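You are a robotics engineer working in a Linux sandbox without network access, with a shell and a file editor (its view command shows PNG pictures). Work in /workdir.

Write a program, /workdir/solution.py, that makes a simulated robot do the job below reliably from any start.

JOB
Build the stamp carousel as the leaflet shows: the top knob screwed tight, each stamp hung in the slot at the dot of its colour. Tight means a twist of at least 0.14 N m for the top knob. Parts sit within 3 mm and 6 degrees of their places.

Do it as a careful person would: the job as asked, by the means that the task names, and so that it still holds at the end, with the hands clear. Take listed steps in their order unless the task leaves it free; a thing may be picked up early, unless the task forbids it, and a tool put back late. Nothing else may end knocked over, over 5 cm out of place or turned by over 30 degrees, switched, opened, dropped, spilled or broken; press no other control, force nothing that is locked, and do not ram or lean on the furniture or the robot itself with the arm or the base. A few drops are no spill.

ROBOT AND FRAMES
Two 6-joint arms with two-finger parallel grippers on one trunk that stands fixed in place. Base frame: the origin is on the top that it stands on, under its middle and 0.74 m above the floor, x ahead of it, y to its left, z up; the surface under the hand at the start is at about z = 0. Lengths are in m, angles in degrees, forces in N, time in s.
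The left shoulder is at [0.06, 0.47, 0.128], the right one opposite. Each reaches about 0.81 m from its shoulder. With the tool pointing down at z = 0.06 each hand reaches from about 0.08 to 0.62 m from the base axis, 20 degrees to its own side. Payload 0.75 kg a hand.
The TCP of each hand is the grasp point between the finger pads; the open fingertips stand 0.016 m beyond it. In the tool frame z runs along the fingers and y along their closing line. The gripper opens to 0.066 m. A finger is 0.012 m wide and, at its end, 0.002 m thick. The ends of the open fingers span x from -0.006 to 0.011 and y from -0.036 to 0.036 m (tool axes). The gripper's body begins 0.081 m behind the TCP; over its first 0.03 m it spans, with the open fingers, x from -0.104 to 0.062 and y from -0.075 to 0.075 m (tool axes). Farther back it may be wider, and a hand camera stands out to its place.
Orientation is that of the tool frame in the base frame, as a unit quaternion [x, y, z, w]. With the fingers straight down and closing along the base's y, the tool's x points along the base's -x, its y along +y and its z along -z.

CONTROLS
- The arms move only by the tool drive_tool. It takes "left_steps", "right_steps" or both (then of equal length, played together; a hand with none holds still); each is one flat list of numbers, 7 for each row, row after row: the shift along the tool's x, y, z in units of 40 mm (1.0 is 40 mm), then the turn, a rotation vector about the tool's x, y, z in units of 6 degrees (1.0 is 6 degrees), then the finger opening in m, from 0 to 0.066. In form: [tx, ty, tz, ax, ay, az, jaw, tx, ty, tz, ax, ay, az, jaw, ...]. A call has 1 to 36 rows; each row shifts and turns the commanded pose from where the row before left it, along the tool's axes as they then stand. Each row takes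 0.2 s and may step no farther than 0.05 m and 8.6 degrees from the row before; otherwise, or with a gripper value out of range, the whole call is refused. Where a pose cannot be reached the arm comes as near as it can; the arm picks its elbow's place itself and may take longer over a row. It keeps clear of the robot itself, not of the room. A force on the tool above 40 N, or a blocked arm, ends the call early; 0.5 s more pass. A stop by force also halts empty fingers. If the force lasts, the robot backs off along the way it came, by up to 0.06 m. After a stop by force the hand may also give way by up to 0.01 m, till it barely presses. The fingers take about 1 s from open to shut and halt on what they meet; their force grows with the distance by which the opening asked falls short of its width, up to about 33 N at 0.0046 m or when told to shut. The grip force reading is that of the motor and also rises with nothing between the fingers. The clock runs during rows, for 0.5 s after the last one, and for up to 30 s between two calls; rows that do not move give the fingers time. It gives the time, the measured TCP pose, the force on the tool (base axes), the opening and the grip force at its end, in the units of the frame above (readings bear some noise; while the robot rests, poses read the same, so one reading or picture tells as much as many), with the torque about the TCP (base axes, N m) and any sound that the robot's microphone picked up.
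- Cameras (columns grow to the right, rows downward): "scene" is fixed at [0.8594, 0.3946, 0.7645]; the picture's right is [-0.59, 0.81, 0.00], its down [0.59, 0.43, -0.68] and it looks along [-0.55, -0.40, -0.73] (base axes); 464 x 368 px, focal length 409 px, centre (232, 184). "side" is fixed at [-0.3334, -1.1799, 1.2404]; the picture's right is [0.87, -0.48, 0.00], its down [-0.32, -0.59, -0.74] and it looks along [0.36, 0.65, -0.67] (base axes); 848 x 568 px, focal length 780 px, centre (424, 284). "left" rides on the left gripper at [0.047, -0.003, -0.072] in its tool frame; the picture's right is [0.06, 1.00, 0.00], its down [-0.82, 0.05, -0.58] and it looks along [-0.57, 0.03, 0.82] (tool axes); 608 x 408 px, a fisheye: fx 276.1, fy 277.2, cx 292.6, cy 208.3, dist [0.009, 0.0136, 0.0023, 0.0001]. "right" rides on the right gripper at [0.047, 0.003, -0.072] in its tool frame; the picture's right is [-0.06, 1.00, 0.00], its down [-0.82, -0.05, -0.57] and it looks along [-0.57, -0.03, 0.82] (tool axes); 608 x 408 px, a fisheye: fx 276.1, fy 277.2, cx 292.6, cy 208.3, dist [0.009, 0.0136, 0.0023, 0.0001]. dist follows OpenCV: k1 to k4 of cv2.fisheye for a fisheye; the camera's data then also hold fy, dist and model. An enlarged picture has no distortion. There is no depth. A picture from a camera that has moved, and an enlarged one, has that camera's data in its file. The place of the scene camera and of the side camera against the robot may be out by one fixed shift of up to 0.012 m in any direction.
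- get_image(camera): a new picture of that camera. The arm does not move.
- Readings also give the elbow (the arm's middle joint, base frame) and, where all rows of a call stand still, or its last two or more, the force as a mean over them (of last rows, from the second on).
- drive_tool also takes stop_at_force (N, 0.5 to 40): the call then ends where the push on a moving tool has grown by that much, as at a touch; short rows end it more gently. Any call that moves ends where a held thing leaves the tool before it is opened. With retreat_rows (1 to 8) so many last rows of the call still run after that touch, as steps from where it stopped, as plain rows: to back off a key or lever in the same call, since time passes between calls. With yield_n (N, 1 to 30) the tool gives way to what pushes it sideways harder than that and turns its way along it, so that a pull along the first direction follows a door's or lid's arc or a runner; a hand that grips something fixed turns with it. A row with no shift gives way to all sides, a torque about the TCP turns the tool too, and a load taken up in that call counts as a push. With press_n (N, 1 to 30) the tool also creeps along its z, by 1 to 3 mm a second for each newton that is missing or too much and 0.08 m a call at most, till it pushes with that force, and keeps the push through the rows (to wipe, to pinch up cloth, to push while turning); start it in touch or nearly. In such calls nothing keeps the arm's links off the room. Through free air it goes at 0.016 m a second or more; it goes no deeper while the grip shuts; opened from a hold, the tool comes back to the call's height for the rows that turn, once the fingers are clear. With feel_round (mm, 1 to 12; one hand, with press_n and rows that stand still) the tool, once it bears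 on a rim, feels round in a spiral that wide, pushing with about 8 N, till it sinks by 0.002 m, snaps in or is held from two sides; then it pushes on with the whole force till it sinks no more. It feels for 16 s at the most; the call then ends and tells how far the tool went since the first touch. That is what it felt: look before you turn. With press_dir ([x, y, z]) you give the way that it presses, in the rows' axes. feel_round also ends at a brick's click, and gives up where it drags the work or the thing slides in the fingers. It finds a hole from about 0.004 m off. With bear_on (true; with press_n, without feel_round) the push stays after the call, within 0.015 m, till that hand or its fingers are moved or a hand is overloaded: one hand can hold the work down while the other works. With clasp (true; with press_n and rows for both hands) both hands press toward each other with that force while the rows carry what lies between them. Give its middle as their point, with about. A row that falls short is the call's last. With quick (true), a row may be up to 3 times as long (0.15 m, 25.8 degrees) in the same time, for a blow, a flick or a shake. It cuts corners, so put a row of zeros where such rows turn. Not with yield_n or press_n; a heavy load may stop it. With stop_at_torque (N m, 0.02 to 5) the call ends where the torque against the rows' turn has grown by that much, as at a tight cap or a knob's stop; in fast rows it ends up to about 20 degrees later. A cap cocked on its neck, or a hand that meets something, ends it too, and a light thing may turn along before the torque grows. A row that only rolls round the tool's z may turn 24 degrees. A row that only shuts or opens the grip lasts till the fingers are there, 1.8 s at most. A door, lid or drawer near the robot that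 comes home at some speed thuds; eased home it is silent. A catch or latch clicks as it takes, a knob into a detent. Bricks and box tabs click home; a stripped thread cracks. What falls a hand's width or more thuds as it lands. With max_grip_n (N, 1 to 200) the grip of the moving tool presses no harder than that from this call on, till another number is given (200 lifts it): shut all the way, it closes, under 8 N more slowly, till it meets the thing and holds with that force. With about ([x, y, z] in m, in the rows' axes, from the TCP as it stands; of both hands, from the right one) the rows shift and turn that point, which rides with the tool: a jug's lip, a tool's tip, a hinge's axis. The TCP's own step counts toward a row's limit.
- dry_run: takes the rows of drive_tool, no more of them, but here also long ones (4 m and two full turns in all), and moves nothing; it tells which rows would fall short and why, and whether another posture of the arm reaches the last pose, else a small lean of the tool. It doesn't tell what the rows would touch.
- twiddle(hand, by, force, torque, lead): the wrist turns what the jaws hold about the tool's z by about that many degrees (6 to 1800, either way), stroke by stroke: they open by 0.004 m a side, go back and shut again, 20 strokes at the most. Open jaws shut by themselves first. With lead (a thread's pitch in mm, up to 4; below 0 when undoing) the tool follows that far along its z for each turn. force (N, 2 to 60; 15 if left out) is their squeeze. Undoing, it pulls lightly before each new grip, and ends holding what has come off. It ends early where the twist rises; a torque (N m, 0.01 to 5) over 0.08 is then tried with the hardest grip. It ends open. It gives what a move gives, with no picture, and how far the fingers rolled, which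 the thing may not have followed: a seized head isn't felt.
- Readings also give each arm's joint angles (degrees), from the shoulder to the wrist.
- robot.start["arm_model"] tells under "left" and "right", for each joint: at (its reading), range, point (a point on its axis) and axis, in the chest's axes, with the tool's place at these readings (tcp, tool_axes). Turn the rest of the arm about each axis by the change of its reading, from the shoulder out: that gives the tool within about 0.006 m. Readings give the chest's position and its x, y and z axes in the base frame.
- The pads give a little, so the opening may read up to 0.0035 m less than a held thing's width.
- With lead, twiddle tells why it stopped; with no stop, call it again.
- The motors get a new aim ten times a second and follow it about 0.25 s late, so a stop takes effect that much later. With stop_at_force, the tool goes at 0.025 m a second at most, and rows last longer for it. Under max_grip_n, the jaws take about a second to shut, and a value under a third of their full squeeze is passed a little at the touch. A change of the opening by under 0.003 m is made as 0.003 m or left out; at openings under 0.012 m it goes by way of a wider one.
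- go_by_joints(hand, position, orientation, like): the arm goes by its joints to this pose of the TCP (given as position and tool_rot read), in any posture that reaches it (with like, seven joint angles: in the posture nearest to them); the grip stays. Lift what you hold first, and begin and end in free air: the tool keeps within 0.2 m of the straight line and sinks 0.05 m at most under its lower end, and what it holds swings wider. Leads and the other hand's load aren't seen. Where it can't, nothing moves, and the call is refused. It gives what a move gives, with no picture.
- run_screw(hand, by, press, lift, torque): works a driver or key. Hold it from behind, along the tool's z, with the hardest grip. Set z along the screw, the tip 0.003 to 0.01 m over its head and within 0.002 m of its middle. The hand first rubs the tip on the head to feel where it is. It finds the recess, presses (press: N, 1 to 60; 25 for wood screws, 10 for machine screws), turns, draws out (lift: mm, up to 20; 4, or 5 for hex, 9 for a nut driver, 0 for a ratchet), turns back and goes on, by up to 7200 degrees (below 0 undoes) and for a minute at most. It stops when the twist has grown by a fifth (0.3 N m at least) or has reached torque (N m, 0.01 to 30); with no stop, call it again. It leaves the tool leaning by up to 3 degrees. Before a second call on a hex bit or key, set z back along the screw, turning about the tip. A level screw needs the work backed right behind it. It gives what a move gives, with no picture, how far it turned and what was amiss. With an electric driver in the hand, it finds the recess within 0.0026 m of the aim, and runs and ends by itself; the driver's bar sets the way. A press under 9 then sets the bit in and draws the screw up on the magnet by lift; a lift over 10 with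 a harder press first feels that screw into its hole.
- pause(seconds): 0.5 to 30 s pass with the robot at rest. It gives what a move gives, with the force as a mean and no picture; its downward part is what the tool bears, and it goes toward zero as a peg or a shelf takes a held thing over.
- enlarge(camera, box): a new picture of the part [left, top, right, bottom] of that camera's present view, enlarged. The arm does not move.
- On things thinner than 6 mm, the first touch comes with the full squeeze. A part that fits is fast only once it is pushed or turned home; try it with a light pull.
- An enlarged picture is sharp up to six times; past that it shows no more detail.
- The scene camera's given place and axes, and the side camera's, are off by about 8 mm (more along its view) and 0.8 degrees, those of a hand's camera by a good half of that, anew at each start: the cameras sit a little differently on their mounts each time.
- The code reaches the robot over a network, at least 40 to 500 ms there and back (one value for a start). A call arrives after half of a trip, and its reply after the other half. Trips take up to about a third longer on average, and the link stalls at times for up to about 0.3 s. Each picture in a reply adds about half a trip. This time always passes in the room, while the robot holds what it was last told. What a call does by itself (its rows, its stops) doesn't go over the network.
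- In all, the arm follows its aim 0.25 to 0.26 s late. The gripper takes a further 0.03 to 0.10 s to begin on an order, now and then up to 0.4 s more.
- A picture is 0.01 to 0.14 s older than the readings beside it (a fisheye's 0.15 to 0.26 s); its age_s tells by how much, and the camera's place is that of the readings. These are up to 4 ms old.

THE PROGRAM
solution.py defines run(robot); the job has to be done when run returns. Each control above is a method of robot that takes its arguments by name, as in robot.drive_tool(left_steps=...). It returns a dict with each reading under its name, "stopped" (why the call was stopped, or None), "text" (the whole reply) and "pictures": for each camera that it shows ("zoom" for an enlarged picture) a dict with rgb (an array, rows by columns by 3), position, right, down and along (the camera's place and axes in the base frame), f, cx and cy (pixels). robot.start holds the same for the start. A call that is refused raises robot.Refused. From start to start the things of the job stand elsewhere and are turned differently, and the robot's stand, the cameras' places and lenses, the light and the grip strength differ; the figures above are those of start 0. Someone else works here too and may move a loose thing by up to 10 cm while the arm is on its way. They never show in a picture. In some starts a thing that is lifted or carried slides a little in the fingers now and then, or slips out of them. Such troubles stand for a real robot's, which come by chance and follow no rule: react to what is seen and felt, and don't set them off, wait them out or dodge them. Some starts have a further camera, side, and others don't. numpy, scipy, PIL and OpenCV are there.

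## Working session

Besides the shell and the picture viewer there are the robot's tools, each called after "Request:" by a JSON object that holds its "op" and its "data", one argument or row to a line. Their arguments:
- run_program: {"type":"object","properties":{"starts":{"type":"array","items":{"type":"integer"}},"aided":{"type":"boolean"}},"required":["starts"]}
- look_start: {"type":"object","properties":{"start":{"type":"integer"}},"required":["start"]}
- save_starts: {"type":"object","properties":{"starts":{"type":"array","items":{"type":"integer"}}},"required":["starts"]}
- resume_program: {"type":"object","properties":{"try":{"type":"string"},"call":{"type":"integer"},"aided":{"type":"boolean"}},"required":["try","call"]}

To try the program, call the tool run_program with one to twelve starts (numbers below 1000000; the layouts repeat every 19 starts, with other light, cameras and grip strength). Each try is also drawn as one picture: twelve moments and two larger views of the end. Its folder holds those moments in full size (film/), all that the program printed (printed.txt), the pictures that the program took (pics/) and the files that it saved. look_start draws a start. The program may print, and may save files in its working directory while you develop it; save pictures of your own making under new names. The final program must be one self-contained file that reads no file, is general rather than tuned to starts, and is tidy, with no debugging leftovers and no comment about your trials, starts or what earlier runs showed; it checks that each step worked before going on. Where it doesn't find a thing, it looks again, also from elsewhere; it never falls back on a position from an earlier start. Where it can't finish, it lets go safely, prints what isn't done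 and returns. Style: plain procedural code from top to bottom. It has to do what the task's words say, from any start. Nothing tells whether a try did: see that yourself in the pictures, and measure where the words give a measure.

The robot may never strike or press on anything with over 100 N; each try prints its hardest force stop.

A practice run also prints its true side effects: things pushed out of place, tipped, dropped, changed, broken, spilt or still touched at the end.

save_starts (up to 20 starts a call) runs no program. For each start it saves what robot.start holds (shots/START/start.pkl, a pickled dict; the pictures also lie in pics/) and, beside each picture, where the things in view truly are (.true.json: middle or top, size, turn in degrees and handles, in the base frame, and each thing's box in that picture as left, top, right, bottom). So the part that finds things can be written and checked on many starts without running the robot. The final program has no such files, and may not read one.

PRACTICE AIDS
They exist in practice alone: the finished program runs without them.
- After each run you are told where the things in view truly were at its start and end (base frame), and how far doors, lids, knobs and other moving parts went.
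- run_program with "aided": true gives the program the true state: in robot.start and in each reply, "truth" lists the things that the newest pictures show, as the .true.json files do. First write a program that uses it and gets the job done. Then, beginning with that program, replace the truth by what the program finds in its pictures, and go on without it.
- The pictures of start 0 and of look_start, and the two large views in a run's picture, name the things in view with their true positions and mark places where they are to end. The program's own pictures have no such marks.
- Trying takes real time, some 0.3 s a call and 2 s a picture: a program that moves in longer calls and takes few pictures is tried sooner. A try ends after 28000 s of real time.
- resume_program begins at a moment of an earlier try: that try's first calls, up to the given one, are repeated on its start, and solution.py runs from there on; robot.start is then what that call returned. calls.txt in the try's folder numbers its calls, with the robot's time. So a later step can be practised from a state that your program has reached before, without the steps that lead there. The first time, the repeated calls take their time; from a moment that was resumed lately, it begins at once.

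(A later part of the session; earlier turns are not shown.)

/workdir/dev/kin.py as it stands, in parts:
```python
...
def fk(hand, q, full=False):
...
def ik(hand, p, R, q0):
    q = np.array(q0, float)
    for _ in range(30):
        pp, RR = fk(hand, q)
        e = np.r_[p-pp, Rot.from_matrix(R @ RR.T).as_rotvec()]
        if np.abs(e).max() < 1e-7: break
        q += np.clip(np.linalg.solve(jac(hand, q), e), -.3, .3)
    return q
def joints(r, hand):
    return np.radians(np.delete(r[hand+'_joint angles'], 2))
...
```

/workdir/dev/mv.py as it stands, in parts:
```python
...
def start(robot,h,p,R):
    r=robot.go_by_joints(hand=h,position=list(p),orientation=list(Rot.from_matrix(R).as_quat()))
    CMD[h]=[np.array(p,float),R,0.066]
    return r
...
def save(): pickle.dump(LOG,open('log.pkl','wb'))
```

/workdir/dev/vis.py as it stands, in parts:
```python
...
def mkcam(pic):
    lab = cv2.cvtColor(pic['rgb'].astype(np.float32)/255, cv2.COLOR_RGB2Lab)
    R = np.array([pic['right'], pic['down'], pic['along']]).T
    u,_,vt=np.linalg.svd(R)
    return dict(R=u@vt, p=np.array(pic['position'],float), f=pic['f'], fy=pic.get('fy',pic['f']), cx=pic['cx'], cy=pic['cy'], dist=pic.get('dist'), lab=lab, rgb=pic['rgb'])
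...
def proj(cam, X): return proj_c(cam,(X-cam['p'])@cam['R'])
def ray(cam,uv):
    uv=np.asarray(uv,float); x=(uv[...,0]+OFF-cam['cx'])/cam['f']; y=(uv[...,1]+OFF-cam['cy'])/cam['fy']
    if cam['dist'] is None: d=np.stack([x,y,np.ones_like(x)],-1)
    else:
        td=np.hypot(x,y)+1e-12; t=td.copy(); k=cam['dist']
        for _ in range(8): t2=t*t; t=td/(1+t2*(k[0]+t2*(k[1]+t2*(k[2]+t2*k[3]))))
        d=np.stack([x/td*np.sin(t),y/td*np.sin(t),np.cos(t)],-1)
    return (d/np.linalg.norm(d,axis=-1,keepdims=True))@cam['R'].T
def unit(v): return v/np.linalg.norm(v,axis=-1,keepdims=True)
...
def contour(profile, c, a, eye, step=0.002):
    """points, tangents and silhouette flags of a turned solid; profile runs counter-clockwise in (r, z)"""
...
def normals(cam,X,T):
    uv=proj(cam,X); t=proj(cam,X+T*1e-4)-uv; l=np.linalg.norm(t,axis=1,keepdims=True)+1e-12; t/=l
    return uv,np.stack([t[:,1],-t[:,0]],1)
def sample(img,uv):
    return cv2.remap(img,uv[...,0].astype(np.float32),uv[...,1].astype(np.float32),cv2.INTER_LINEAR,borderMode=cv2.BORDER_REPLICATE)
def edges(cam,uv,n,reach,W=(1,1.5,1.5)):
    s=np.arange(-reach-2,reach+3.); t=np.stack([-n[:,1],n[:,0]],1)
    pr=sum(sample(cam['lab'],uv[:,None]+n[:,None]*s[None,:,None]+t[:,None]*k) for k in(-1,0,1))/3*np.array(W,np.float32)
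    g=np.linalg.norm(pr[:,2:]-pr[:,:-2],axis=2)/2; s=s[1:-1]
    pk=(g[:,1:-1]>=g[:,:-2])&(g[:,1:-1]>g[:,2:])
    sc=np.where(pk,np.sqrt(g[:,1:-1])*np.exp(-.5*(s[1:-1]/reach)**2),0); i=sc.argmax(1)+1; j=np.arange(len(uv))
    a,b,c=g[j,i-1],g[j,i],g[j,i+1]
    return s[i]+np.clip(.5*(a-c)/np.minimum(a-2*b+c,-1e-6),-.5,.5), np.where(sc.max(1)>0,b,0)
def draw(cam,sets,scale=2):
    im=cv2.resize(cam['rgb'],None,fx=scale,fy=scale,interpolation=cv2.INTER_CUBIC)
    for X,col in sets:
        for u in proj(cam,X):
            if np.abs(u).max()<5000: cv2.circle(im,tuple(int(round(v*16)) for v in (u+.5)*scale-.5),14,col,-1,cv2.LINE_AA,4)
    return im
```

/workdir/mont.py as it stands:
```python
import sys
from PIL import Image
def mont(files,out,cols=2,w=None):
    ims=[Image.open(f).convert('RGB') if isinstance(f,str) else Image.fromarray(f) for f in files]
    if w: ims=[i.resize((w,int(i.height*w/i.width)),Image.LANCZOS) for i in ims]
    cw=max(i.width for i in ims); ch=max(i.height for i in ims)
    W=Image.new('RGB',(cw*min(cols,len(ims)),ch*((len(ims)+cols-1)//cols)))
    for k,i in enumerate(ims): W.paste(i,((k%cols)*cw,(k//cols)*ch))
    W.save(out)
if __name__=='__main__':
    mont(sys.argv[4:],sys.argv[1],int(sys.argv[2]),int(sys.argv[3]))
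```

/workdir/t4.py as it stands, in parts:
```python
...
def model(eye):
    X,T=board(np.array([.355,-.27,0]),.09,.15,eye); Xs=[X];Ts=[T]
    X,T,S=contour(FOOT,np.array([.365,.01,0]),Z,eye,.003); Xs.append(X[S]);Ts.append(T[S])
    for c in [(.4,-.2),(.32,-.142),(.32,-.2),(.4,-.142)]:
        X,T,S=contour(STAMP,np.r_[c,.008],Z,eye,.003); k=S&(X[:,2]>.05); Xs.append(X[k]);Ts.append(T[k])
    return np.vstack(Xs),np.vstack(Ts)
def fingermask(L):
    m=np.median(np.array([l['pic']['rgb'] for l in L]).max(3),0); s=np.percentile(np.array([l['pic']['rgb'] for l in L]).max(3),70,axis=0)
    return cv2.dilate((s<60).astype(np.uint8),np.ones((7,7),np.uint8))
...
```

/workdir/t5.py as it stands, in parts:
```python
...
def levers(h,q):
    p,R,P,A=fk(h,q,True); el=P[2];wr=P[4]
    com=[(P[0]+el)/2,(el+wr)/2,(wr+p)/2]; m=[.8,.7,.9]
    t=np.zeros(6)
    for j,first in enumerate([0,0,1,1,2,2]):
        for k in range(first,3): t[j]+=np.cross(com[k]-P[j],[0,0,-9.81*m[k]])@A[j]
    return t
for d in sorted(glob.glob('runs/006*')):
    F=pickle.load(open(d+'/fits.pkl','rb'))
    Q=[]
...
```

View /workdir/pics/a.png

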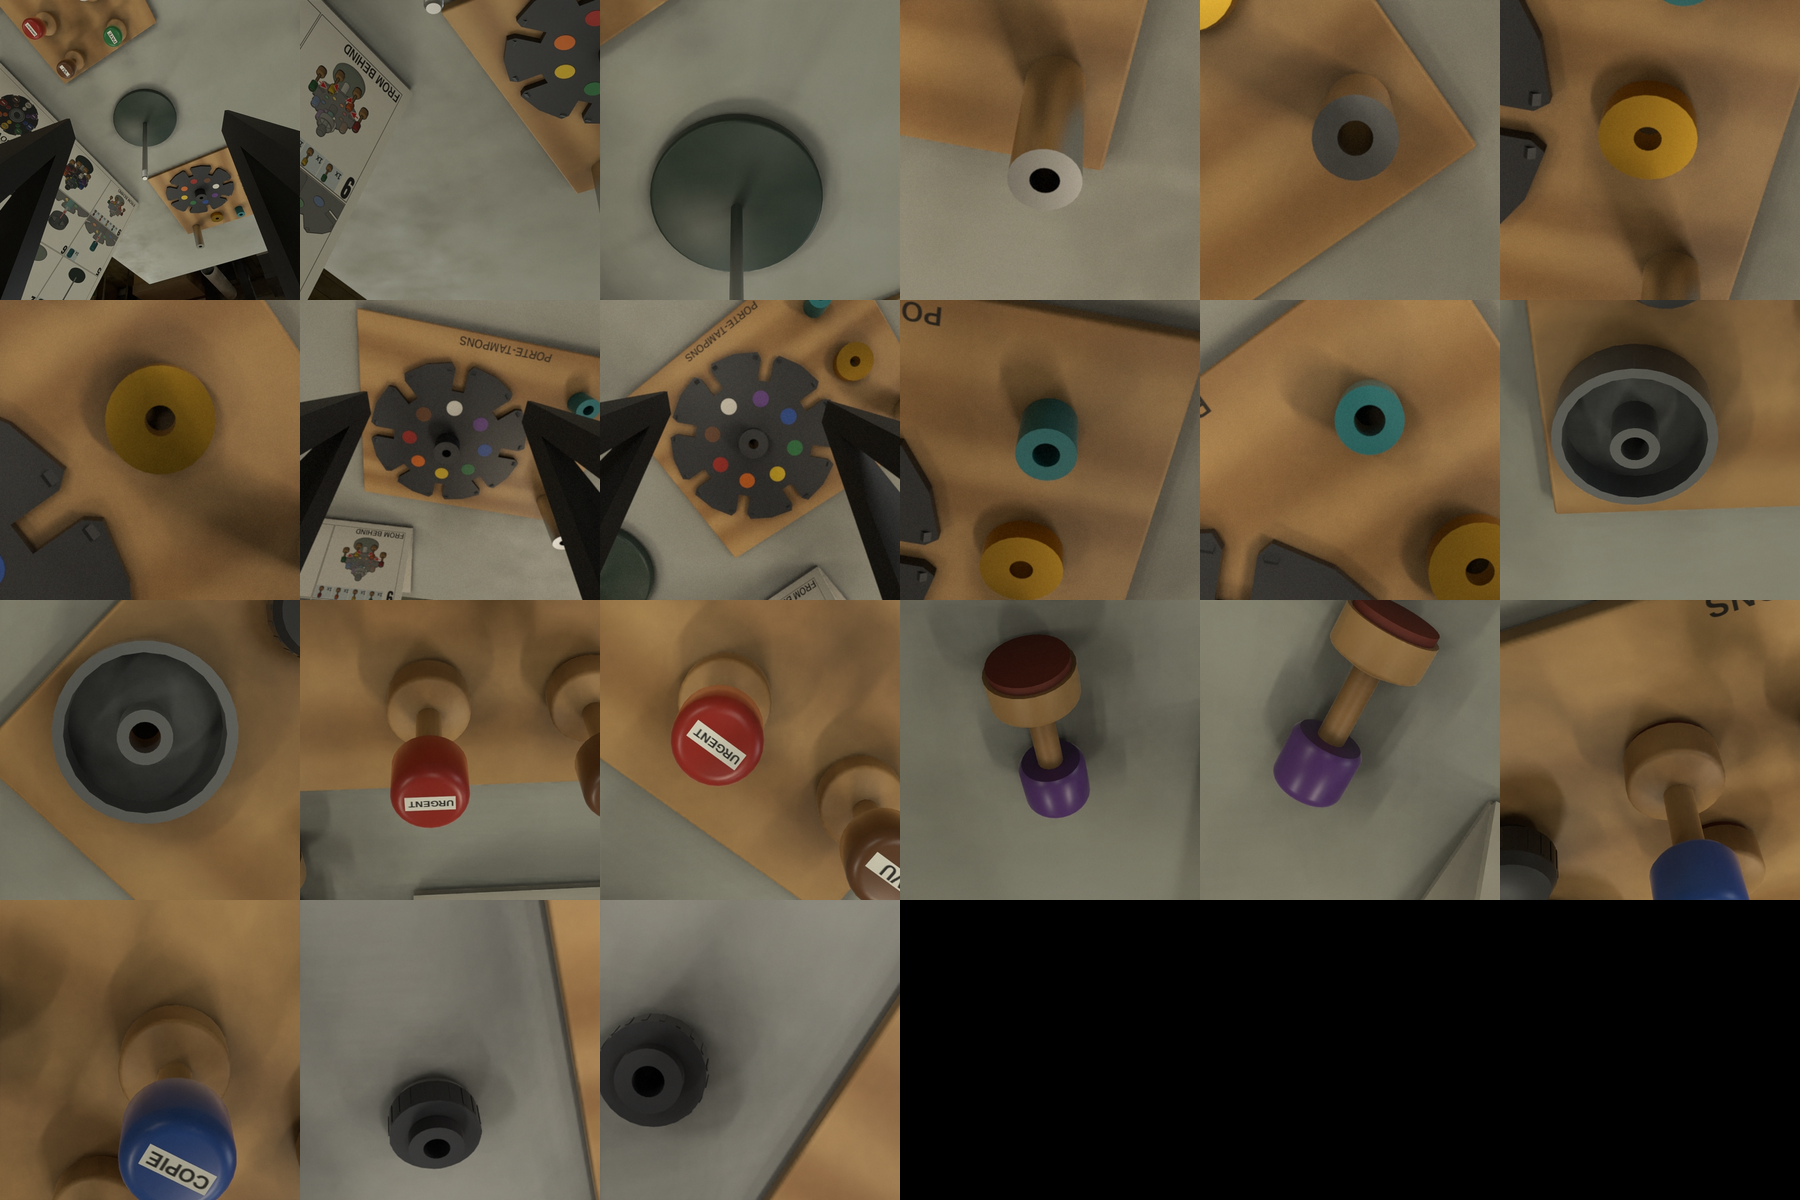

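```bash
cd /workdir; cat > t6.py <<'E'
import sys; sys.path.insert(0,'dev')
from vis import *
import pickle
from mont import mont
np.set_printoptions(precision=2,suppress=True,linewidth=180)
Z=np.array([0,0,1.])
def arc(r,z,f,a0,a1,n=4): return [(r+f*np.cos(t),z+f*np.sin(t)) for t in np.radians(np.linspace(a0,a1,n))]
tube=lambda p:[(p['ri'],0),(p['r'],0),(p['r'],p['h']),(p['ri'],p['h'])]
M={'column':(tube,dict(ri=4.2,r=10,h=60),['h']),'bearing':(tube,dict(ri=4.2,r=14.5,h=10),[]),'collar':(tube,dict(ri=4.2,r=9,h=20),[]),
'dish':(lambda p:[(p['ri'],0),(p['r'],0),(p['r'],p['h']),(p['rw'],p['h']),(p['rw'],p['t']),(p['rh'],p['t']),(p['rh'],p['hh']),(p['ri'],p['hh'])],dict(ri=4.2,r=25,h=16,rw=22,t=3,rh=7,hh=20),['hh']),
'stamp':(lambda p:[(0,0),(p['rp'],0),(p['rp'],p['hp']),(p['r'],p['hp'])]+arc(p['r']-p['f1'],p['hb']-p['f1'],p['f1'],0,90,3)+[(p['rn'],p['hb']),(p['rn'],p['z1']),(p['rh'],p['z1'])]+arc(p['rh']-p['f2'],p['h']-p['f2'],p['f2'],0,90)+[(0,p['h'])],dict(rp=14,hp=2.5,r=15,f1=2,hb=16,rn=4.5,z1=42,rh=12,f2=4,h=64),['h','r']),
'knob':(lambda p:[(0,12),(p['ri'],12),(p['ri'],0),(p['rb'],0),(p['rb'],p['hb']),(p['r'],p['hb']),(p['r'],p['z1']),(p['rt'],p['h']),(0,p['h'])],dict(ri=4,rb=9,hb=7,r=15,z1=19,rt=12,h=22),['r','h']),
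'foot':(lambda p:[(0,0),(p['r'],0),(p['r'],p['h']-p['c']),(p['r']-p['c'],p['h']),(p['rr'],p['h']),(p['rr'],p['H']-p['ct']),(p['rr']-p['ct'],p['H']),(0,p['H'])],dict(r=60,h=12,c=1.5,rr=4,H=166.5,ct=1),['r','H','ct'])}
def search(cam,X,T,span=150):
    b=cv2.GaussianBlur(cam['lab'],(0,0),2.5)*np.float32([1,1.5,1.5]); gx=cv2.Sobel(b,-1,1,0);gy=cv2.Sobel(b,-1,0,1)
    uv,n=normals(cam,X,T); g=np.arange(-span,span+1,3.); D=np.stack(np.meshgrid(g,g),-1).reshape(-1,2); U=uv[None]+D[:,None]
    v=np.sqrt(np.linalg.norm(sample(gx,U)*n[None,:,:1]+sample(gy,U)*n[None,:,1:],axis=2))*((U>0)&(U<607)).all(2)
    c=X.mean(0); u=proj(cam,c)+D[v.sum(1).argmax()]
    return cam['p']+ray(cam,u)*np.linalg.norm(c-cam['p'])-c
L=pickle.load(open('runs/007_start3/log.pkl','rb'))+pickle.load(open('runs/007_start10/log.pkl','rb'))
ims=[]
for name,(fn,p,fixed) in M.items():
    V=[]
    for k,l in enumerate(L):
        t=l['tag']
        if t=='fingers' or name not in t['name'] or k in(1,17,18,32): continue
        cam=mkcam(l['pic']); a=Z.copy()
        if t['tilt']==180: a=-Z
        if t['tilt']==94: a=Rot.from_euler('xz',[94,t['yaw']],degrees=True).apply(Z)
        c=np.array(t['centre'])-a*t['size'][2]/2
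        X,T,S=contour(np.array(fn(p))/1e3,c,a,cam['p']); c=c+search(cam,X,T,210 if cam['f']>1000 else 60); V.append([cam,c,a,c.copy(),a.copy()])
    keys=[k for k in p if k not in fixed]
    for reach in[16,12,10,8,6,5,4,3,3,3,3]:
        H=np.zeros((len(keys)+6*len(V),)*2); Js=[];ds=[];gs=[]
        for i,(cam,c,a,c0,a0) in enumerate(V):
            P=np.array(fn(p))/1e3; X,T,S=contour(P,c,a,cam['p'],.001); uv,n=normals(cam,X,T); ok=((uv>4)&(uv<603)).all(1); X,uv,n=X[ok],uv[ok],n[ok]
            d,g=edges(cam,uv,n,reach); z=(X-c)@a; rad=X-c-z[:,None]*a; r=np.linalg.norm(rad,axis=1); rad/=r[:,None]
            E=np.roll(P,-1,0)-P; Q=np.stack([r,z],1)[:,None]-P[None]; tt=np.clip((Q*E).sum(2)/(E*E).sum(1),0,1); seg=np.linalg.norm(Q-tt[...,None]*E,axis=2).argmin(1); tt=tt[np.arange(len(X)),seg]
            J=np.zeros((len(X),len(H))); f=lambda dX:((proj(cam,X+dX*1e-5)-uv)*n).sum(1)/1e-5
            for j,k in enumerate(keys):
                dP=np.array(fn({**p,k:p[k]+1}))-np.array(fn(p)); w=dP[seg]*(1-tt[:,None])+dP[(seg+1)%len(P)]*tt[:,None]; J[:,j]=f(rad*w[:,:1]+a*w[:,1:])/1e3
            for j in range(3): J[:,len(keys)+6*i+j]=f(np.eye(3)[j])/1e3; J[:,len(keys)+6*i+3+j]=f(np.cross(np.eye(3)[j],X-c))/57.3
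            Js.append(J);ds.append(d);gs.append(g)
        J=np.vstack(Js);d=np.concatenate(ds);g=np.concatenate(gs); x=np.zeros(len(H)); pw=np.r_[np.full(len(keys),3.),np.tile([.3,.3,.3,1,1,1],len(V))]; x0=np.zeros(len(H))
        for i,v in enumerate(V):
            x0[len(keys)+6*i:][:6]=np.r_[(v[3]-v[1])*1e3,np.degrees(np.cross(v[2],v[4]))]
        for it in range(6):
            w=np.minimum(g/2,1)/(1+((d-J@x)/(reach*.2))**2); x=np.linalg.solve(J.T@(J*w[:,None])+np.diag(pw),J.T@(w*d)+pw*x0)
        for j,k in enumerate(keys): p[k]+=x[j]
        for i,v in enumerate(V):
            y=x[len(keys)+6*i:][:6]; v[1]=v[1]+y[:3]/1e3; v[2]=Rot.from_rotvec(np.radians(y[3:])).apply(v[2])
    print(name,{k:round(float(v),2) for k,v in p.items()},'range',np.array([(np.linalg.norm(v[1]-v[0]['p'])-np.linalg.norm(v[3]-v[0]['p']))*1e3 for v in V]))
    for cam,c,a,_,_ in (V[:1]+V[2:3] if name in('stamp','knob') else V[1:2] if name=='foot' else V[:1]):
        X=contour(np.array(fn(p))/1e3,c,a,cam['p'],.0015)[0]; im=draw(cam,[(X,(255,0,255))],1); u=np.clip(proj(cam,X).mean(0).astype(int),210,398); ims.append(im[u[1]-210:u[1]+210,u[0]-210:u[0]+210])
mont(ims,'pics/a.png',3)
E
python3 t6.py
```

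```text
column {'ri': 4.43, 'r': 10.82, 'h': 60.0} range [-2.93 12.07 -3.78 -4.04]
bearing {'ri': 4.52, 'r': 16.06, 'h': 10.01} range [ 1.53 -1.93 -0.11  0.33]
collar {'ri': 4.51, 'r': 10.06, 'h': 20.02} range [ 2.71 -2.53 -0.26 -0.2 ]
dish {'ri': 4.57, 'r': 25.18, 'h': 16.95, 'rw': 21.91, 't': 3.65, 'rh': 6.26, 'hh': 20.0} range [ 0.12 -1.65 -5.95  6.22]
stamp {'rp': 13.52, 'hp': 3.02, 'r': 15.0, 'f1': 1.9, 'hb': 15.77, 'rn': 4.48, 'z1': 46.11, 'rh': 11.97, 'f2': 3.61, 'h': 64.0} range [ 3.3  -1.    1.99 -1.62 -1.86 -3.87]
knob {'ri': 4.31, 'rb': 9.02, 'hb': 6.01, 'r': 15.0, 'z1': 15.99, 'rt': 10.25, 'h': 22.0} range [-4.71 -8.34]
foot {'r': 60.0, 'h': 18.37, 'c': 9.63, 'rr': 3.84, 'H': 166.5, 'ct': 1.0} range [ 0.04 -0.13 -1.46 -2.24]
```

View /workdir/pics/a.png

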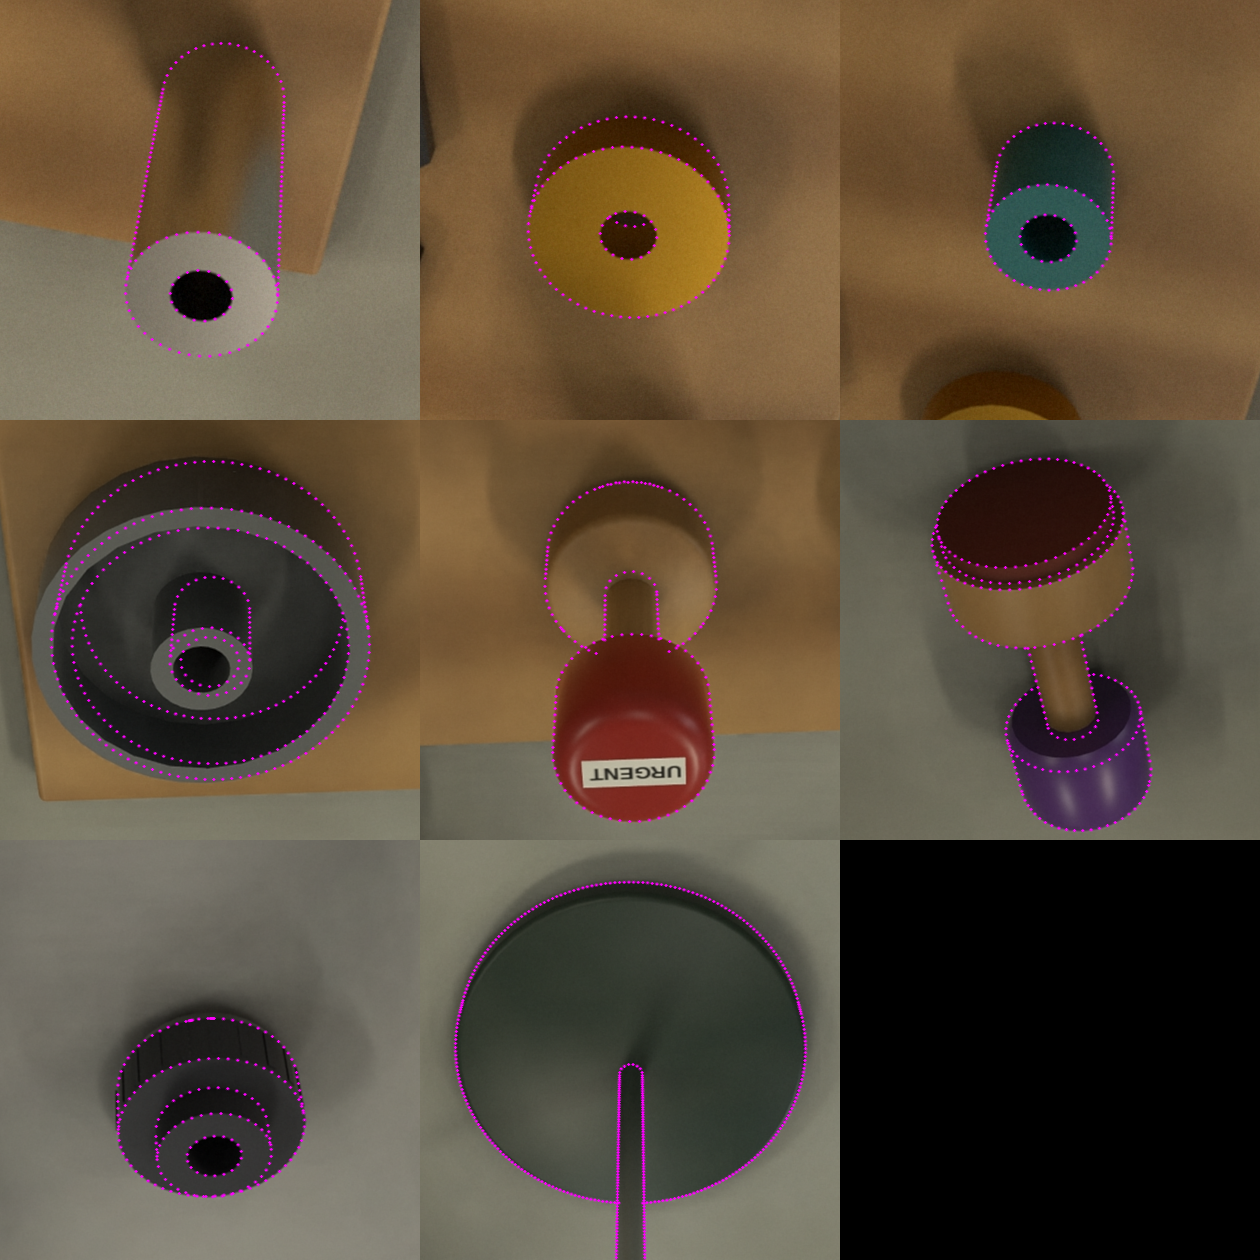

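```bash
cd /workdir; sed -i "s/dict(ri=4.2,r=25,h=16,rw=22,t=3,rh=7,hh=20)/dict(ri=4.5,r=28,h=16,rw=24.5,t=3,rh=8,hh=20)/; s/rn=4.5,z1=42/rn=4.5,z1=44/; s/dict(r=60,h=12,c=1.5,rr=4,H=166.5,ct=1),\['r','H','ct'\]/dict(r=60,h=13,c=1.5,rr=4,H=166.5,ct=1),['r','H','ct','c']/; s/dict(ri=4.2,r=10,h=60),\['h'\]/dict(ri=4.5,r=11,h=60),['h']/; s/z1=19,rt=12,h=22),\['r','h'\]/z1=18,rt=12,h=22),['r','h','rt']/; s/for reach in\[16,12,10,8,6,5,4,3,3,3,3\]/for reach in[12,10,8,6,6,5,5,4,3,3,3,3]/" t6.py; python3 t6.py
cat > t7.py <<'E'
import sys; sys.path.insert(0,'dev')
from vis import *
import pickle
from mont import mont
L=pickle.load(open('runs/003_start2/../007_start3/log.pkl','rb'))
import json
from PIL import Image
d=json.load(open('runs/002_start2/pics/005_zoom.json')); d['rgb']=np.array(Image.open('runs/002_start2/pics/005_zoom.png').convert('RGB'))
cam=mkcam(d)
# dots by hand
uv=np.array([(485,144),(541,161),(564,208),(540,259),(482,282),(425,264),(403,216),(429,167)],float)
r=ray(cam,uv); P=cam['p']+r*((0.012-cam['p'][2])/r[:,2])[:,None]; c=P.mean(0); print(c,np.linalg.norm(P-c,axis=1)); ang=np.degrees(np.arctan2(*(P-c)[:,[1,0]].T)); print(ang)
a=np.radians(np.mean((ang-ang[0]+22.5)%45-22.5)+ang[0])
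g=(np.arange(900)-450)/5/1e3; x,y=np.meshgrid(g,-g); X=c+np.stack([x*np.cos(a)-y*np.sin(a),x*np.sin(a)+y*np.cos(a),0*x],-1)
im=sample(cam['rgb'],proj(cam,X)); im=np.clip(im*1.5,0,255).astype(np.uint8)
for k in range(0,900,50): im[k,::3]=(0,255,255); im[::3,k]=(0,255,255)
Image.fromarray(im).save('pics/b.png')
E
python3 t7.py
```

```text
column {'ri': 4.54, 'r': 11.05, 'h': 60.0} range [ 0.92 -1.91  0.52 -0.18]
bearing {'ri': 4.53, 'r': 16.06, 'h': 10.01} range [ 1.52 -1.9  -0.12  0.33]
collar {'ri': 4.51, 'r': 10.06, 'h': 20.03} range [ 2.73 -2.55 -0.25 -0.21]
dish {'ri': 4.55, 'r': 27.33, 'h': 15.93, 'rw': 23.91, 't': 3.87, 'rh': 8.11, 'hh': 20.0} range [ 3.1  -0.58 -2.7  -6.07]
stamp {'rp': 13.52, 'hp': 3.02, 'r': 15.0, 'f1': 1.91, 'hb': 15.77, 'rn': 4.48, 'z1': 46.09, 'rh': 11.96, 'f2': 3.64, 'h': 64.0} range [ 3.25 -2.77  1.96 -1.65 -1.91 -3.95]
knob {'ri': 4.31, 'rb': 9.02, 'hb': 6.1, 'r': 15.0, 'z1': 16.29, 'rt': 12.0, 'h': 22.0} range [-3.81 -8.19]
foot {'r': 60.0, 'h': 10.39, 'c': 1.5, 'rr': 3.84, 'H': 166.5, 'ct': 1.0} range [ 0.07 -0.07 -1.3  -2.1 ]
[0.34841939 0.23256264 0.012     ] [0.04037595 0.0404039  0.04036356 0.04040448 0.04004534 0.04015363
 0.04045915 0.03993917]
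[ -36.55690568  -81.83050175 -126.66335195 -171.91728714  143.2117057
   98.07541864   53.36930834    8.48949311]
```

View /workdir/pics/b.png

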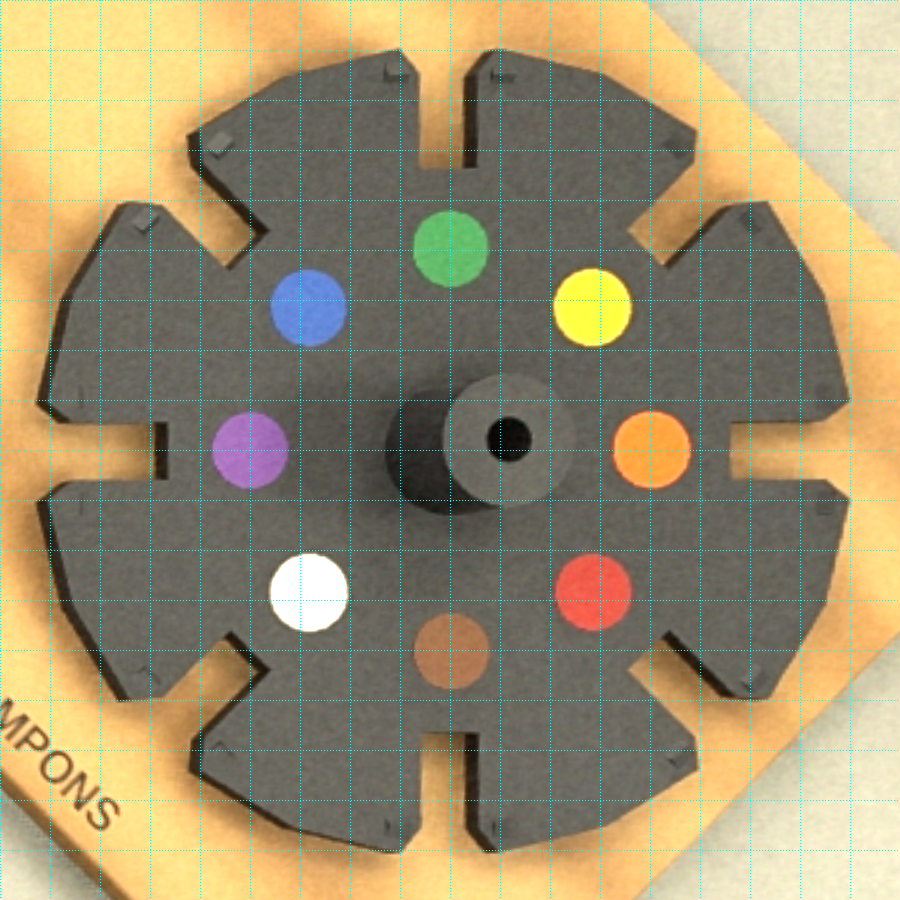

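```bash
cd /workdir
sed -i 's/^FOOT=.*/FOOT=np.array([(0,0),(60,0),(60,10),(58,12),(4,12),(4,165.5),(3,166.5),(0,166.5)])\/1e3/; s/^STAMP=.*/STAMP=np.array([(0,0),(13.5,0),(13.5,3),(15,3),(15,14),(14.4,15.4),(13,16),(4.5,16),(4.5,44),(10,44),(12,46),(12,60.4),(11.5,62.2),(10.2,63.5),(8.4,64),(0,64)])\/1e3/' t4.py
cat > t8.py <<'E'
from t4 import *
from t5 import levers
import vis
h='right'
for d in sorted(glob.glob('runs/006*')):
    L=pickle.load(open(d+'/log.pkl','rb')); mask=fingermask(L); F=pickle.load(open(d+'/fits.pkl','rb'))
    Q=[joints(f['r'],h) for f in F]
    Rm=Rot.from_matrix([fk(h,q)[1].T@f['R0'] for q,f in zip(Q,F)]).mean().as_matrix(); pm=np.mean([fk(h,q)[1].T@(f['p0']-fk(h,q)[0]) for q,f in zip(Q,F)],0)
    obs=[]
    for i,(l,f) in enumerate(zip(L,F)):
        R=f['R0']@Rm.T; q=ik(h,f['p0']-R@pm,R,Q[i]); cam=dict(mkcam(l['pic']),R=f['R'],p=f['p'])
        X,T=model(cam['p']); uv,n=normals(cam,X,T); ok=((uv>4)&(uv<[603,403])).all(1)&(sample(mask,uv[None])[0]==0); X,uv,n=X[ok],uv[ok],n[ok]
        dd,g=edges(cam,uv,n,2,(.5,1.5,1.5)); k=g>2; obs.append((q,levers(h,q),cam,X[k],(uv+n*dd[:,None])[k],n[k]))
    names='q1 q2 q3 q4 q5 q6 mx my mz rx ry rz f2 f3 f4 f5 bx by bz cx cy f brx bry footx footy'.split()
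    def res(x):
        out=[]
        for q,lv,cam,X,uv,n in obs:
            p,R=fk(h,q+np.radians(x[:6])+np.radians(np.r_[0,x[12:16],0])*lv); B=Rot.from_rotvec(np.radians([x[22],x[23],0])).as_matrix(); s0=np.array([.06,-.47,0]); p=s0+B@(p-s0);R=B@R
            c=dict(cam,p=p+R@(pm+x[6:9]/1e3)+x[16:19]/1e3,R=R@Rot.from_rotvec(np.radians(x[9:12])).as_matrix()@Rm,cx=cam['cx']+x[19],cy=cam['cy']+x[20],f=cam['f']+x[21],fy=cam['fy']+x[21])
            out.append(((proj(c,X+(X[:,1:2]>-.06)*np.r_[x[24:26],0]/1e3)-uv)*n).sum(1))
        return np.concatenate(out)
    for act in ['q m r','q m r bx by bz','q m r bx by bz f2 f3 f4 f5','q m r bx by bz cx cy f_','q m r bx by bz cx cy f_ f2 f3 f4 f5 br foot']:
        idx=[i for i,nm in enumerate(names) if any((nm+'_').startswith(a) for a in act.split())]; x=np.zeros(26)
        for it in range(8):
            r=res(x); J=np.stack([(res(x+np.eye(26)[i]*1e-3)-r)/1e-3 for i in idx],1); w=1/(1+(r/max(.4,8/2**it))**2); x[idx]-=np.linalg.solve(J.T@(J*w[:,None])+np.eye(len(idx))*.1,J.T@(w*r)+.1*x[idx])
        print(d[-7:],'%.3f'%np.median(abs(res(x))),' '.join(f'{names[i]}={x[i]:.2f}' for i in idx))
E
python3 t4.py >/dev/null; sed -i 's/^for d in sorted/if __name__=="__main__":\n for d in sorted/' t5.py; python3 t8.py
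```

```text
start15 0.353 q1=0.34 q2=-0.35 q3=0.22 q4=-0.72 q5=-0.42 q6=1.79 mx=3.52 my=2.21 mz=1.26 rx=0.13 ry=0.16 rz=0.13
start15 0.335 q1=0.09 q2=-0.16 q3=0.08 q4=-0.79 q5=-0.48 q6=1.56 mx=3.19 my=1.92 mz=1.37 rx=0.08 ry=0.22 rz=0.13 bx=-2.37 by=0.59 bz=0.69
start15 0.317 q1=0.07 q2=0.50 q3=0.22 q4=-0.75 q5=-0.40 q6=1.49 mx=3.47 my=1.80 mz=3.73 rx=0.05 ry=0.16 rz=0.17 f2=-0.07 f3=-0.12 f4=0.29 f5=0.54 bx=-2.98 by=-0.33 bz=3.53
start15 0.333 q1=0.09 q2=-0.16 q3=0.12 q4=-0.79 q5=-0.52 q6=1.60 mx=3.06 my=2.14 mz=0.99 rx=-0.10 ry=-0.03 rz=-0.02 bx=-2.40 by=0.49 bz=1.05 cx=1.28 cy=1.39 f=0.22
start15 0.206 q1=0.16 q2=-0.27 q3=0.02 q4=-0.82 q5=-0.49 q6=1.56 mx=3.73 my=1.97 mz=2.23 rx=0.11 ry=0.08 rz=0.11 f2=-0.08 f3=-0.03 f4=-0.36 f5=-0.02 bx=-4.01 by=-1.36 bz=1.97 cx=-0.08 cy=-0.35 f=-0.93 brx=-0.32 bry=0.80 footx=0.46 footy=1.80
_start3 0.410 q1=0.32 q2=-1.00 q3=1.22 q4=1.10 q5=-2.23 q6=-0.89 mx=3.26 my=0.63 mz=0.74 rx=0.28 ry=-0.08 rz=-1.25
_start3 0.304 q1=-0.46 q2=-0.07 q3=0.03 q4=1.11 q5=-2.13 q6=-1.29 mx=3.15 my=0.55 mz=1.86 rx=0.32 ry=-0.07 rz=-1.59 bx=-7.85 by=-1.53 bz=0.95
_start3 0.298 q1=-0.48 q2=0.41 q3=-0.26 q4=1.12 q5=-2.12 q6=-1.36 mx=3.27 my=0.43 mz=3.47 rx=0.29 ry=-0.09 rz=-1.55 f2=-0.05 f3=0.02 f4=0.16 f5=0.28 bx=-8.54 by=-2.29 bz=3.10
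_start3 0.298 q1=-0.45 q2=-0.07 q3=0.07 q4=1.11 q5=-2.17 q6=-1.26 mx=3.05 my=0.60 mz=1.39 rx=0.36 ry=-0.29 rz=-1.61 bx=-7.85 by=-1.60 bz=1.24 cx=-0.10 cy=1.38 f=0.29
_start3 0.219 q1=-0.46 q2=0.19 q3=-0.43 q4=1.11 q5=-2.22 q6=-1.37 mx=3.31 my=0.34 mz=2.95 rx=0.49 ry=-0.18 rz=-1.48 f2=-0.08 f3=0.06 f4=-0.33 f5=-0.04 bx=-9.70 by=-3.47 bz=2.39 cx=-1.07 cy=-0.03 f=-0.86 brx=-0.22 bry=0.43 footx=0.46 footy=1.66
_start5 0.341 q1=-0.02 q2=0.33 q3=-0.38 q4=-0.64 q5=0.71 q6=0.19 mx=4.44 my=-0.41 mz=1.49 rx=0.12 ry=-0.01 rz=0.76
_start5 0.304 q1=0.13 q2=0.19 q3=-0.01 q4=-0.60 q5=0.54 q6=0.28 mx=4.51 my=-0.37 mz=2.23 rx=0.11 ry=-0.02 rz=0.82 bx=1.72 by=0.12 bz=1.79
_start5 0.299 q1=0.13 q2=0.56 q3=0.06 q4=-0.59 q5=0.57 q6=0.26 mx=4.62 my=-0.42 mz=2.94 rx=0.09 ry=-0.04 rz=0.84 f2=-0.04 f3=-0.06 f4=0.03 f5=0.29 bx=1.37 by=-0.45 bz=2.76
_start5 0.305 q1=0.13 q2=0.20 q3=-0.00 q4=-0.60 q5=0.52 q6=0.30 mx=4.52 my=-0.30 mz=1.78 rx=0.05 ry=-0.18 rz=0.77 bx=1.68 by=0.02 bz=1.99 cx=0.43 cy=0.98 f=0.34
_start5 0.217 q1=0.11 q2=0.37 q3=-0.09 q4=-0.58 q5=0.52 q6=0.14 mx=4.46 my=-0.71 mz=2.47 rx=0.12 ry=-0.07 rz=0.95 f2=-0.08 f3=-0.04 f4=-0.39 f5=0.03 bx=0.16 by=-1.64 bz=1.54 cx=-0.47 cy=-0.07 f=-0.79 brx=-0.32 bry=0.22 footx=0.44 footy=1.76
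```

```bash
cd /workdir; cat > t9.py <<'E'
import sys; sys.path.insert(0,'dev')
from vis import *
import json
from PIL import Image
from mont import mont
Z=np.array([0,0,1.])
d=json.load(open('runs/003_start2/pics/006_zoom.json')); d['rgb']=np.array(Image.open('runs/003_start2/pics/006_zoom.png').convert('RGB'))
cam=mkcam(d); print(d['f'],np.degrees(np.arccos(-ray(cam,[422,350])[2])))
c=np.array([.365,.01,0]); dist=np.linalg.norm(c-cam['p']); 
# rectify onto the vertical plane through the axis facing the camera
c=cam['p']+ray(cam,[422.5,393])*dist
hz=unit((c-cam['p'])*[1,1,0]); e=np.cross(hz,Z); v=ray(cam,[422,250]); print('view elevation',np.degrees(np.arcsin(-v[2])), 'mm/px',dist/d['f']*1e3)
im=d['rgb']; a=cv2.resize(im[50:120,390:450],None,fx=8,fy=8,interpolation=cv2.INTER_CUBIC); b=cv2.resize(np.clip(im[480:550,390:450]*2.,0,255).astype(np.uint8),None,fx=8,fy=8,interpolation=cv2.INTER_CUBIC)
mont([a,b],'pics/a.png',2)
g=cv2.cvtColor(im,cv2.COLOR_RGB2GRAY).astype(float)
for r in (130,180,260,300): print(r,np.round(g[r-3:r+4,402:442].mean(0)).astype(int))
print('top',np.round(g[228:242,380:400].mean(1)).astype(int)); print('bottom',np.round(g[505:545,415:430].mean(1)).astype(int))
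print('lr',np.round(g[380:392,238:250].mean(0)).astype(int),np.round(g[380:392,596:608].mean(0)).astype(int))
print('rod',np.round(g[355:375,420:426].mean(1)).astype(int),np.round(g[55:80,417:423].mean(1)).astype(int))
E
python3 t9.py
```

```text
4221.0 36.65003734483949
view elevation 51.99297953317549 mm/px 0.3361635776563344
130 [141 139 140 139 143 134 100  99  98  98  97  97  97  94  89  91  92  91
  89  91  93  92  91  92  92  94  94  95  94  93  96 123 145 144 140 140
 141 141 143 141]
180 [137 139 141 141 142 145 109  95  96  99 100  97  96  99  95  91  92  91
  91  93  93  91  90  90  91  92  92  93  94  95  96 111 148 144 142 141
 142 141 142 142]
260 [78 78 78 76 77 77 77 78 81 82 84 86 87 87 87 81 80 81 79 78 77 77 75 74
 73 75 75 74 74 72 74 78 77 79 79 76 76 77 77 79]
300 [79 80 81 81 80 80 83 82 69 67 69 69 71 71 72 67 62 65 64 63 61 60 57 57
 56 55 55 54 54 51 51 56 83 86 85 82 84 84 82 83]
top [130 130 131 132 130 129 133 112  87  70  61  65  67  68]
bottom [69 70 67 69 69 68 67 67 67 75 82 77 66 58 56 53 49 45 43 42 39 39 38 38
 39 39 39 37 36 36 37 36 34 50 62 64 66 71 90 94]
lr [98 94 90 93 92 62 56 59 61 63 64 62] [ 60  57  52  46  42  46  82 107 101 101 102 103]
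rod [44 43 44 42 41 41 40 38 41 41 40 39 42 45 44 45 44 46 47 47] [134 134 132 132 130 147 206 202 202 202 200 202 199 201 201 202 199 200
 200 205 160  94 100 116 126]
```

View /workdir/pics/a.png

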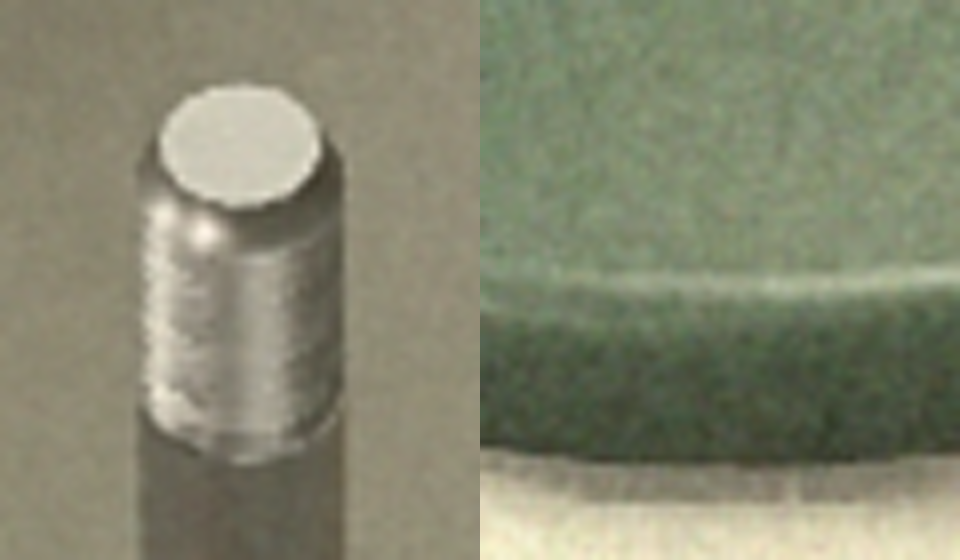

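```bash
cd /workdir; sed -i 's/^FOOT=.*/FOOT=np.array([(0,2),(60,2),(60,10.5),(58.5,12),(14,18),(4,18),(4,165.5),(3,166.5),(0,166.5)])\/1e3/' t4.py
python3 - <<'E'
s=open('t8.py').read()
s=s.replace("brx bry footx footy'","brx bry footx footy Zlo Zhi Ztip Zb0 Zb1 Rr'").replace("np.zeros(26)","np.zeros(32)").replace("np.eye(26)","np.eye(32)")
s=s.replace("X+(X[:,1:2]>-.06)*np.r_[x[24:26],0]/1e3","shape(X,x)")
s=s.replace("h='right'","""h='right'
def shape(X,x):
    f=X[:,1]>-.06; z=X[:,2]; d=f[:,None]*np.r_[x[24:26],0]
    d[:,2]=f*((z<.004)*x[26]+((z>.008)&(z<.013))*x[27]+(z>.165)*x[28])+~f*((z<.001)*x[29]+((z>.007)&(z<.008))*x[30])
    d+=(f&(z>.019))[:,None]*unit((X-[.365,.01,0])*[1,1,0])*x[31]
    return X+d/1e3""")
s=s.replace("['q m r','q m r bx by bz','q m r bx by bz f2 f3 f4 f5','q m r bx by bz cx cy f_','q m r bx by bz cx cy f_ f2 f3 f4 f5 br foot']","['q m r bx by bz Z R','q m r bx by bz foot','q m r bx by bz Z R foot br','q m r bx by bz Z R foot br f2 f3 f4 f5']")
open('t8.py','w').write(s)
E
python3 t4.py >/dev/null; python3 t8.py
```

```text
start15 0.237 q1=0.11 q2=-0.31 q3=0.11 q4=-0.80 q5=-0.40 q6=1.51 mx=2.85 my=1.77 mz=1.07 rx=0.05 ry=0.25 rz=0.18 bx=-1.99 by=1.01 bz=-0.44 Zlo=0.93 Zhi=-0.22 Ztip=-0.02 Zb0=5.02 Zb1=-0.20 Rr=-0.09
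start15 0.259 q1=0.12 q2=-0.34 q3=0.16 q4=-0.81 q5=-0.53 q6=1.58 mx=3.07 my=1.96 mz=1.39 rx=0.10 ry=0.24 rz=0.11 bx=-2.58 by=0.51 bz=0.25 footx=-0.07 footy=0.67
start15 0.162 q1=0.20 q2=-0.83 q3=0.19 q4=-0.85 q5=-0.40 q6=1.58 mx=3.60 my=1.98 mz=1.57 rx=0.10 ry=0.12 rz=0.12 bx=-2.39 by=0.45 bz=1.03 brx=-0.15 bry=0.72 footx=0.00 footy=0.42 Zlo=0.48 Zhi=-0.22 Ztip=0.11 Zb0=4.51 Zb1=-0.70 Rr=-0.14
start15 0.158 q1=0.20 q2=-0.64 q3=0.45 q4=-0.84 q5=-0.37 q6=1.57 mx=3.68 my=1.96 mz=1.24 rx=0.09 ry=0.10 rz=0.13 f2=-0.02 f3=-0.10 f4=-0.11 f5=0.09 bx=-2.55 by=0.06 bz=0.74 brx=-0.17 bry=0.71 footx=0.03 footy=0.50 Zlo=0.37 Zhi=-0.20 Ztip=0.15 Zb0=4.38 Zb1=-0.64 Rr=-0.13
_start3 0.181 q1=-0.44 q2=-0.24 q3=0.05 q4=1.12 q5=-2.07 q6=-1.37 mx=2.86 my=0.36 mz=1.59 rx=0.28 ry=-0.04 rz=-1.52 bx=-7.48 by=-1.32 bz=-0.43 Zlo=0.77 Zhi=0.07 Ztip=0.42 Zb0=5.78 Zb1=-0.50 Rr=-0.18
_start3 0.224 q1=-0.46 q2=-0.22 q3=0.12 q4=1.11 q5=-2.20 q6=-1.29 mx=3.14 my=0.57 mz=2.00 rx=0.33 ry=-0.06 rz=-1.61 bx=-8.04 by=-1.51 bz=0.91 footx=-0.01 footy=0.55
_start3 0.160 q1=-0.38 q2=-0.46 q3=0.10 q4=1.09 q5=-2.09 q6=-1.31 mx=3.12 my=0.53 mz=1.87 rx=0.32 ry=-0.09 rz=-1.58 bx=-7.64 by=-1.65 bz=0.29 brx=-0.01 bry=0.34 footx=-0.08 footy=0.15 Zlo=0.68 Zhi=0.21 Ztip=0.57 Zb0=5.65 Zb1=-0.80 Rr=-0.17
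_start3 0.158 q1=-0.38 q2=-0.11 q3=0.19 q4=1.10 q5=-2.06 q6=-1.32 mx=3.23 my=0.49 mz=1.86 rx=0.31 ry=-0.11 rz=-1.57 f2=-0.03 f3=-0.07 f4=-0.04 f5=0.07 bx=-7.83 by=-2.07 bz=0.38 brx=0.04 bry=0.29 footx=-0.04 footy=0.26 Zlo=0.56 Zhi=0.24 Ztip=0.59 Zb0=5.40 Zb1=-0.75 Rr=-0.17
_start5 0.182 q1=0.13 q2=-0.02 q3=-0.00 q4=-0.61 q5=0.63 q6=0.18 mx=4.27 my=-0.60 mz=1.89 rx=0.05 ry=0.01 rz=0.90 bx=1.90 by=0.43 bz=-0.02 Zlo=0.91 Zhi=0.27 Ztip=0.46 Zb0=4.32 Zb1=-0.78 Rr=-0.16
_start5 0.211 q1=0.15 q2=0.06 q3=0.03 q4=-0.61 q5=0.51 q6=0.25 mx=4.55 my=-0.41 mz=2.13 rx=0.10 ry=-0.02 rz=0.82 bx=1.53 by=0.04 bz=1.45 footx=-0.02 footy=0.70
_start5 0.174 q1=0.16 q2=-0.22 q3=0.03 q4=-0.62 q5=0.61 q6=0.17 mx=4.36 my=-0.62 mz=2.05 rx=0.04 ry=0.00 rz=0.91 bx=1.77 by=0.12 bz=0.49 brx=-0.14 bry=0.14 footx=-0.09 footy=0.32 Zlo=0.55 Zhi=0.12 Ztip=0.44 Zb0=4.12 Zb1=-0.69 Rr=-0.16
_start5 0.166 q1=0.15 q2=0.02 q3=0.26 q4=-0.60 q5=0.63 q6=0.16 mx=4.46 my=-0.63 mz=1.81 rx=0.04 ry=-0.01 rz=0.90 f2=-0.03 f3=-0.10 f4=-0.12 f5=0.14 bx=1.50 by=-0.38 bz=0.38 brx=-0.14 bry=0.13 footx=-0.05 footy=0.43 Zlo=0.42 Zhi=0.14 Ztip=0.49 Zb0=3.91 Zb1=-0.63 Rr=-0.16
```

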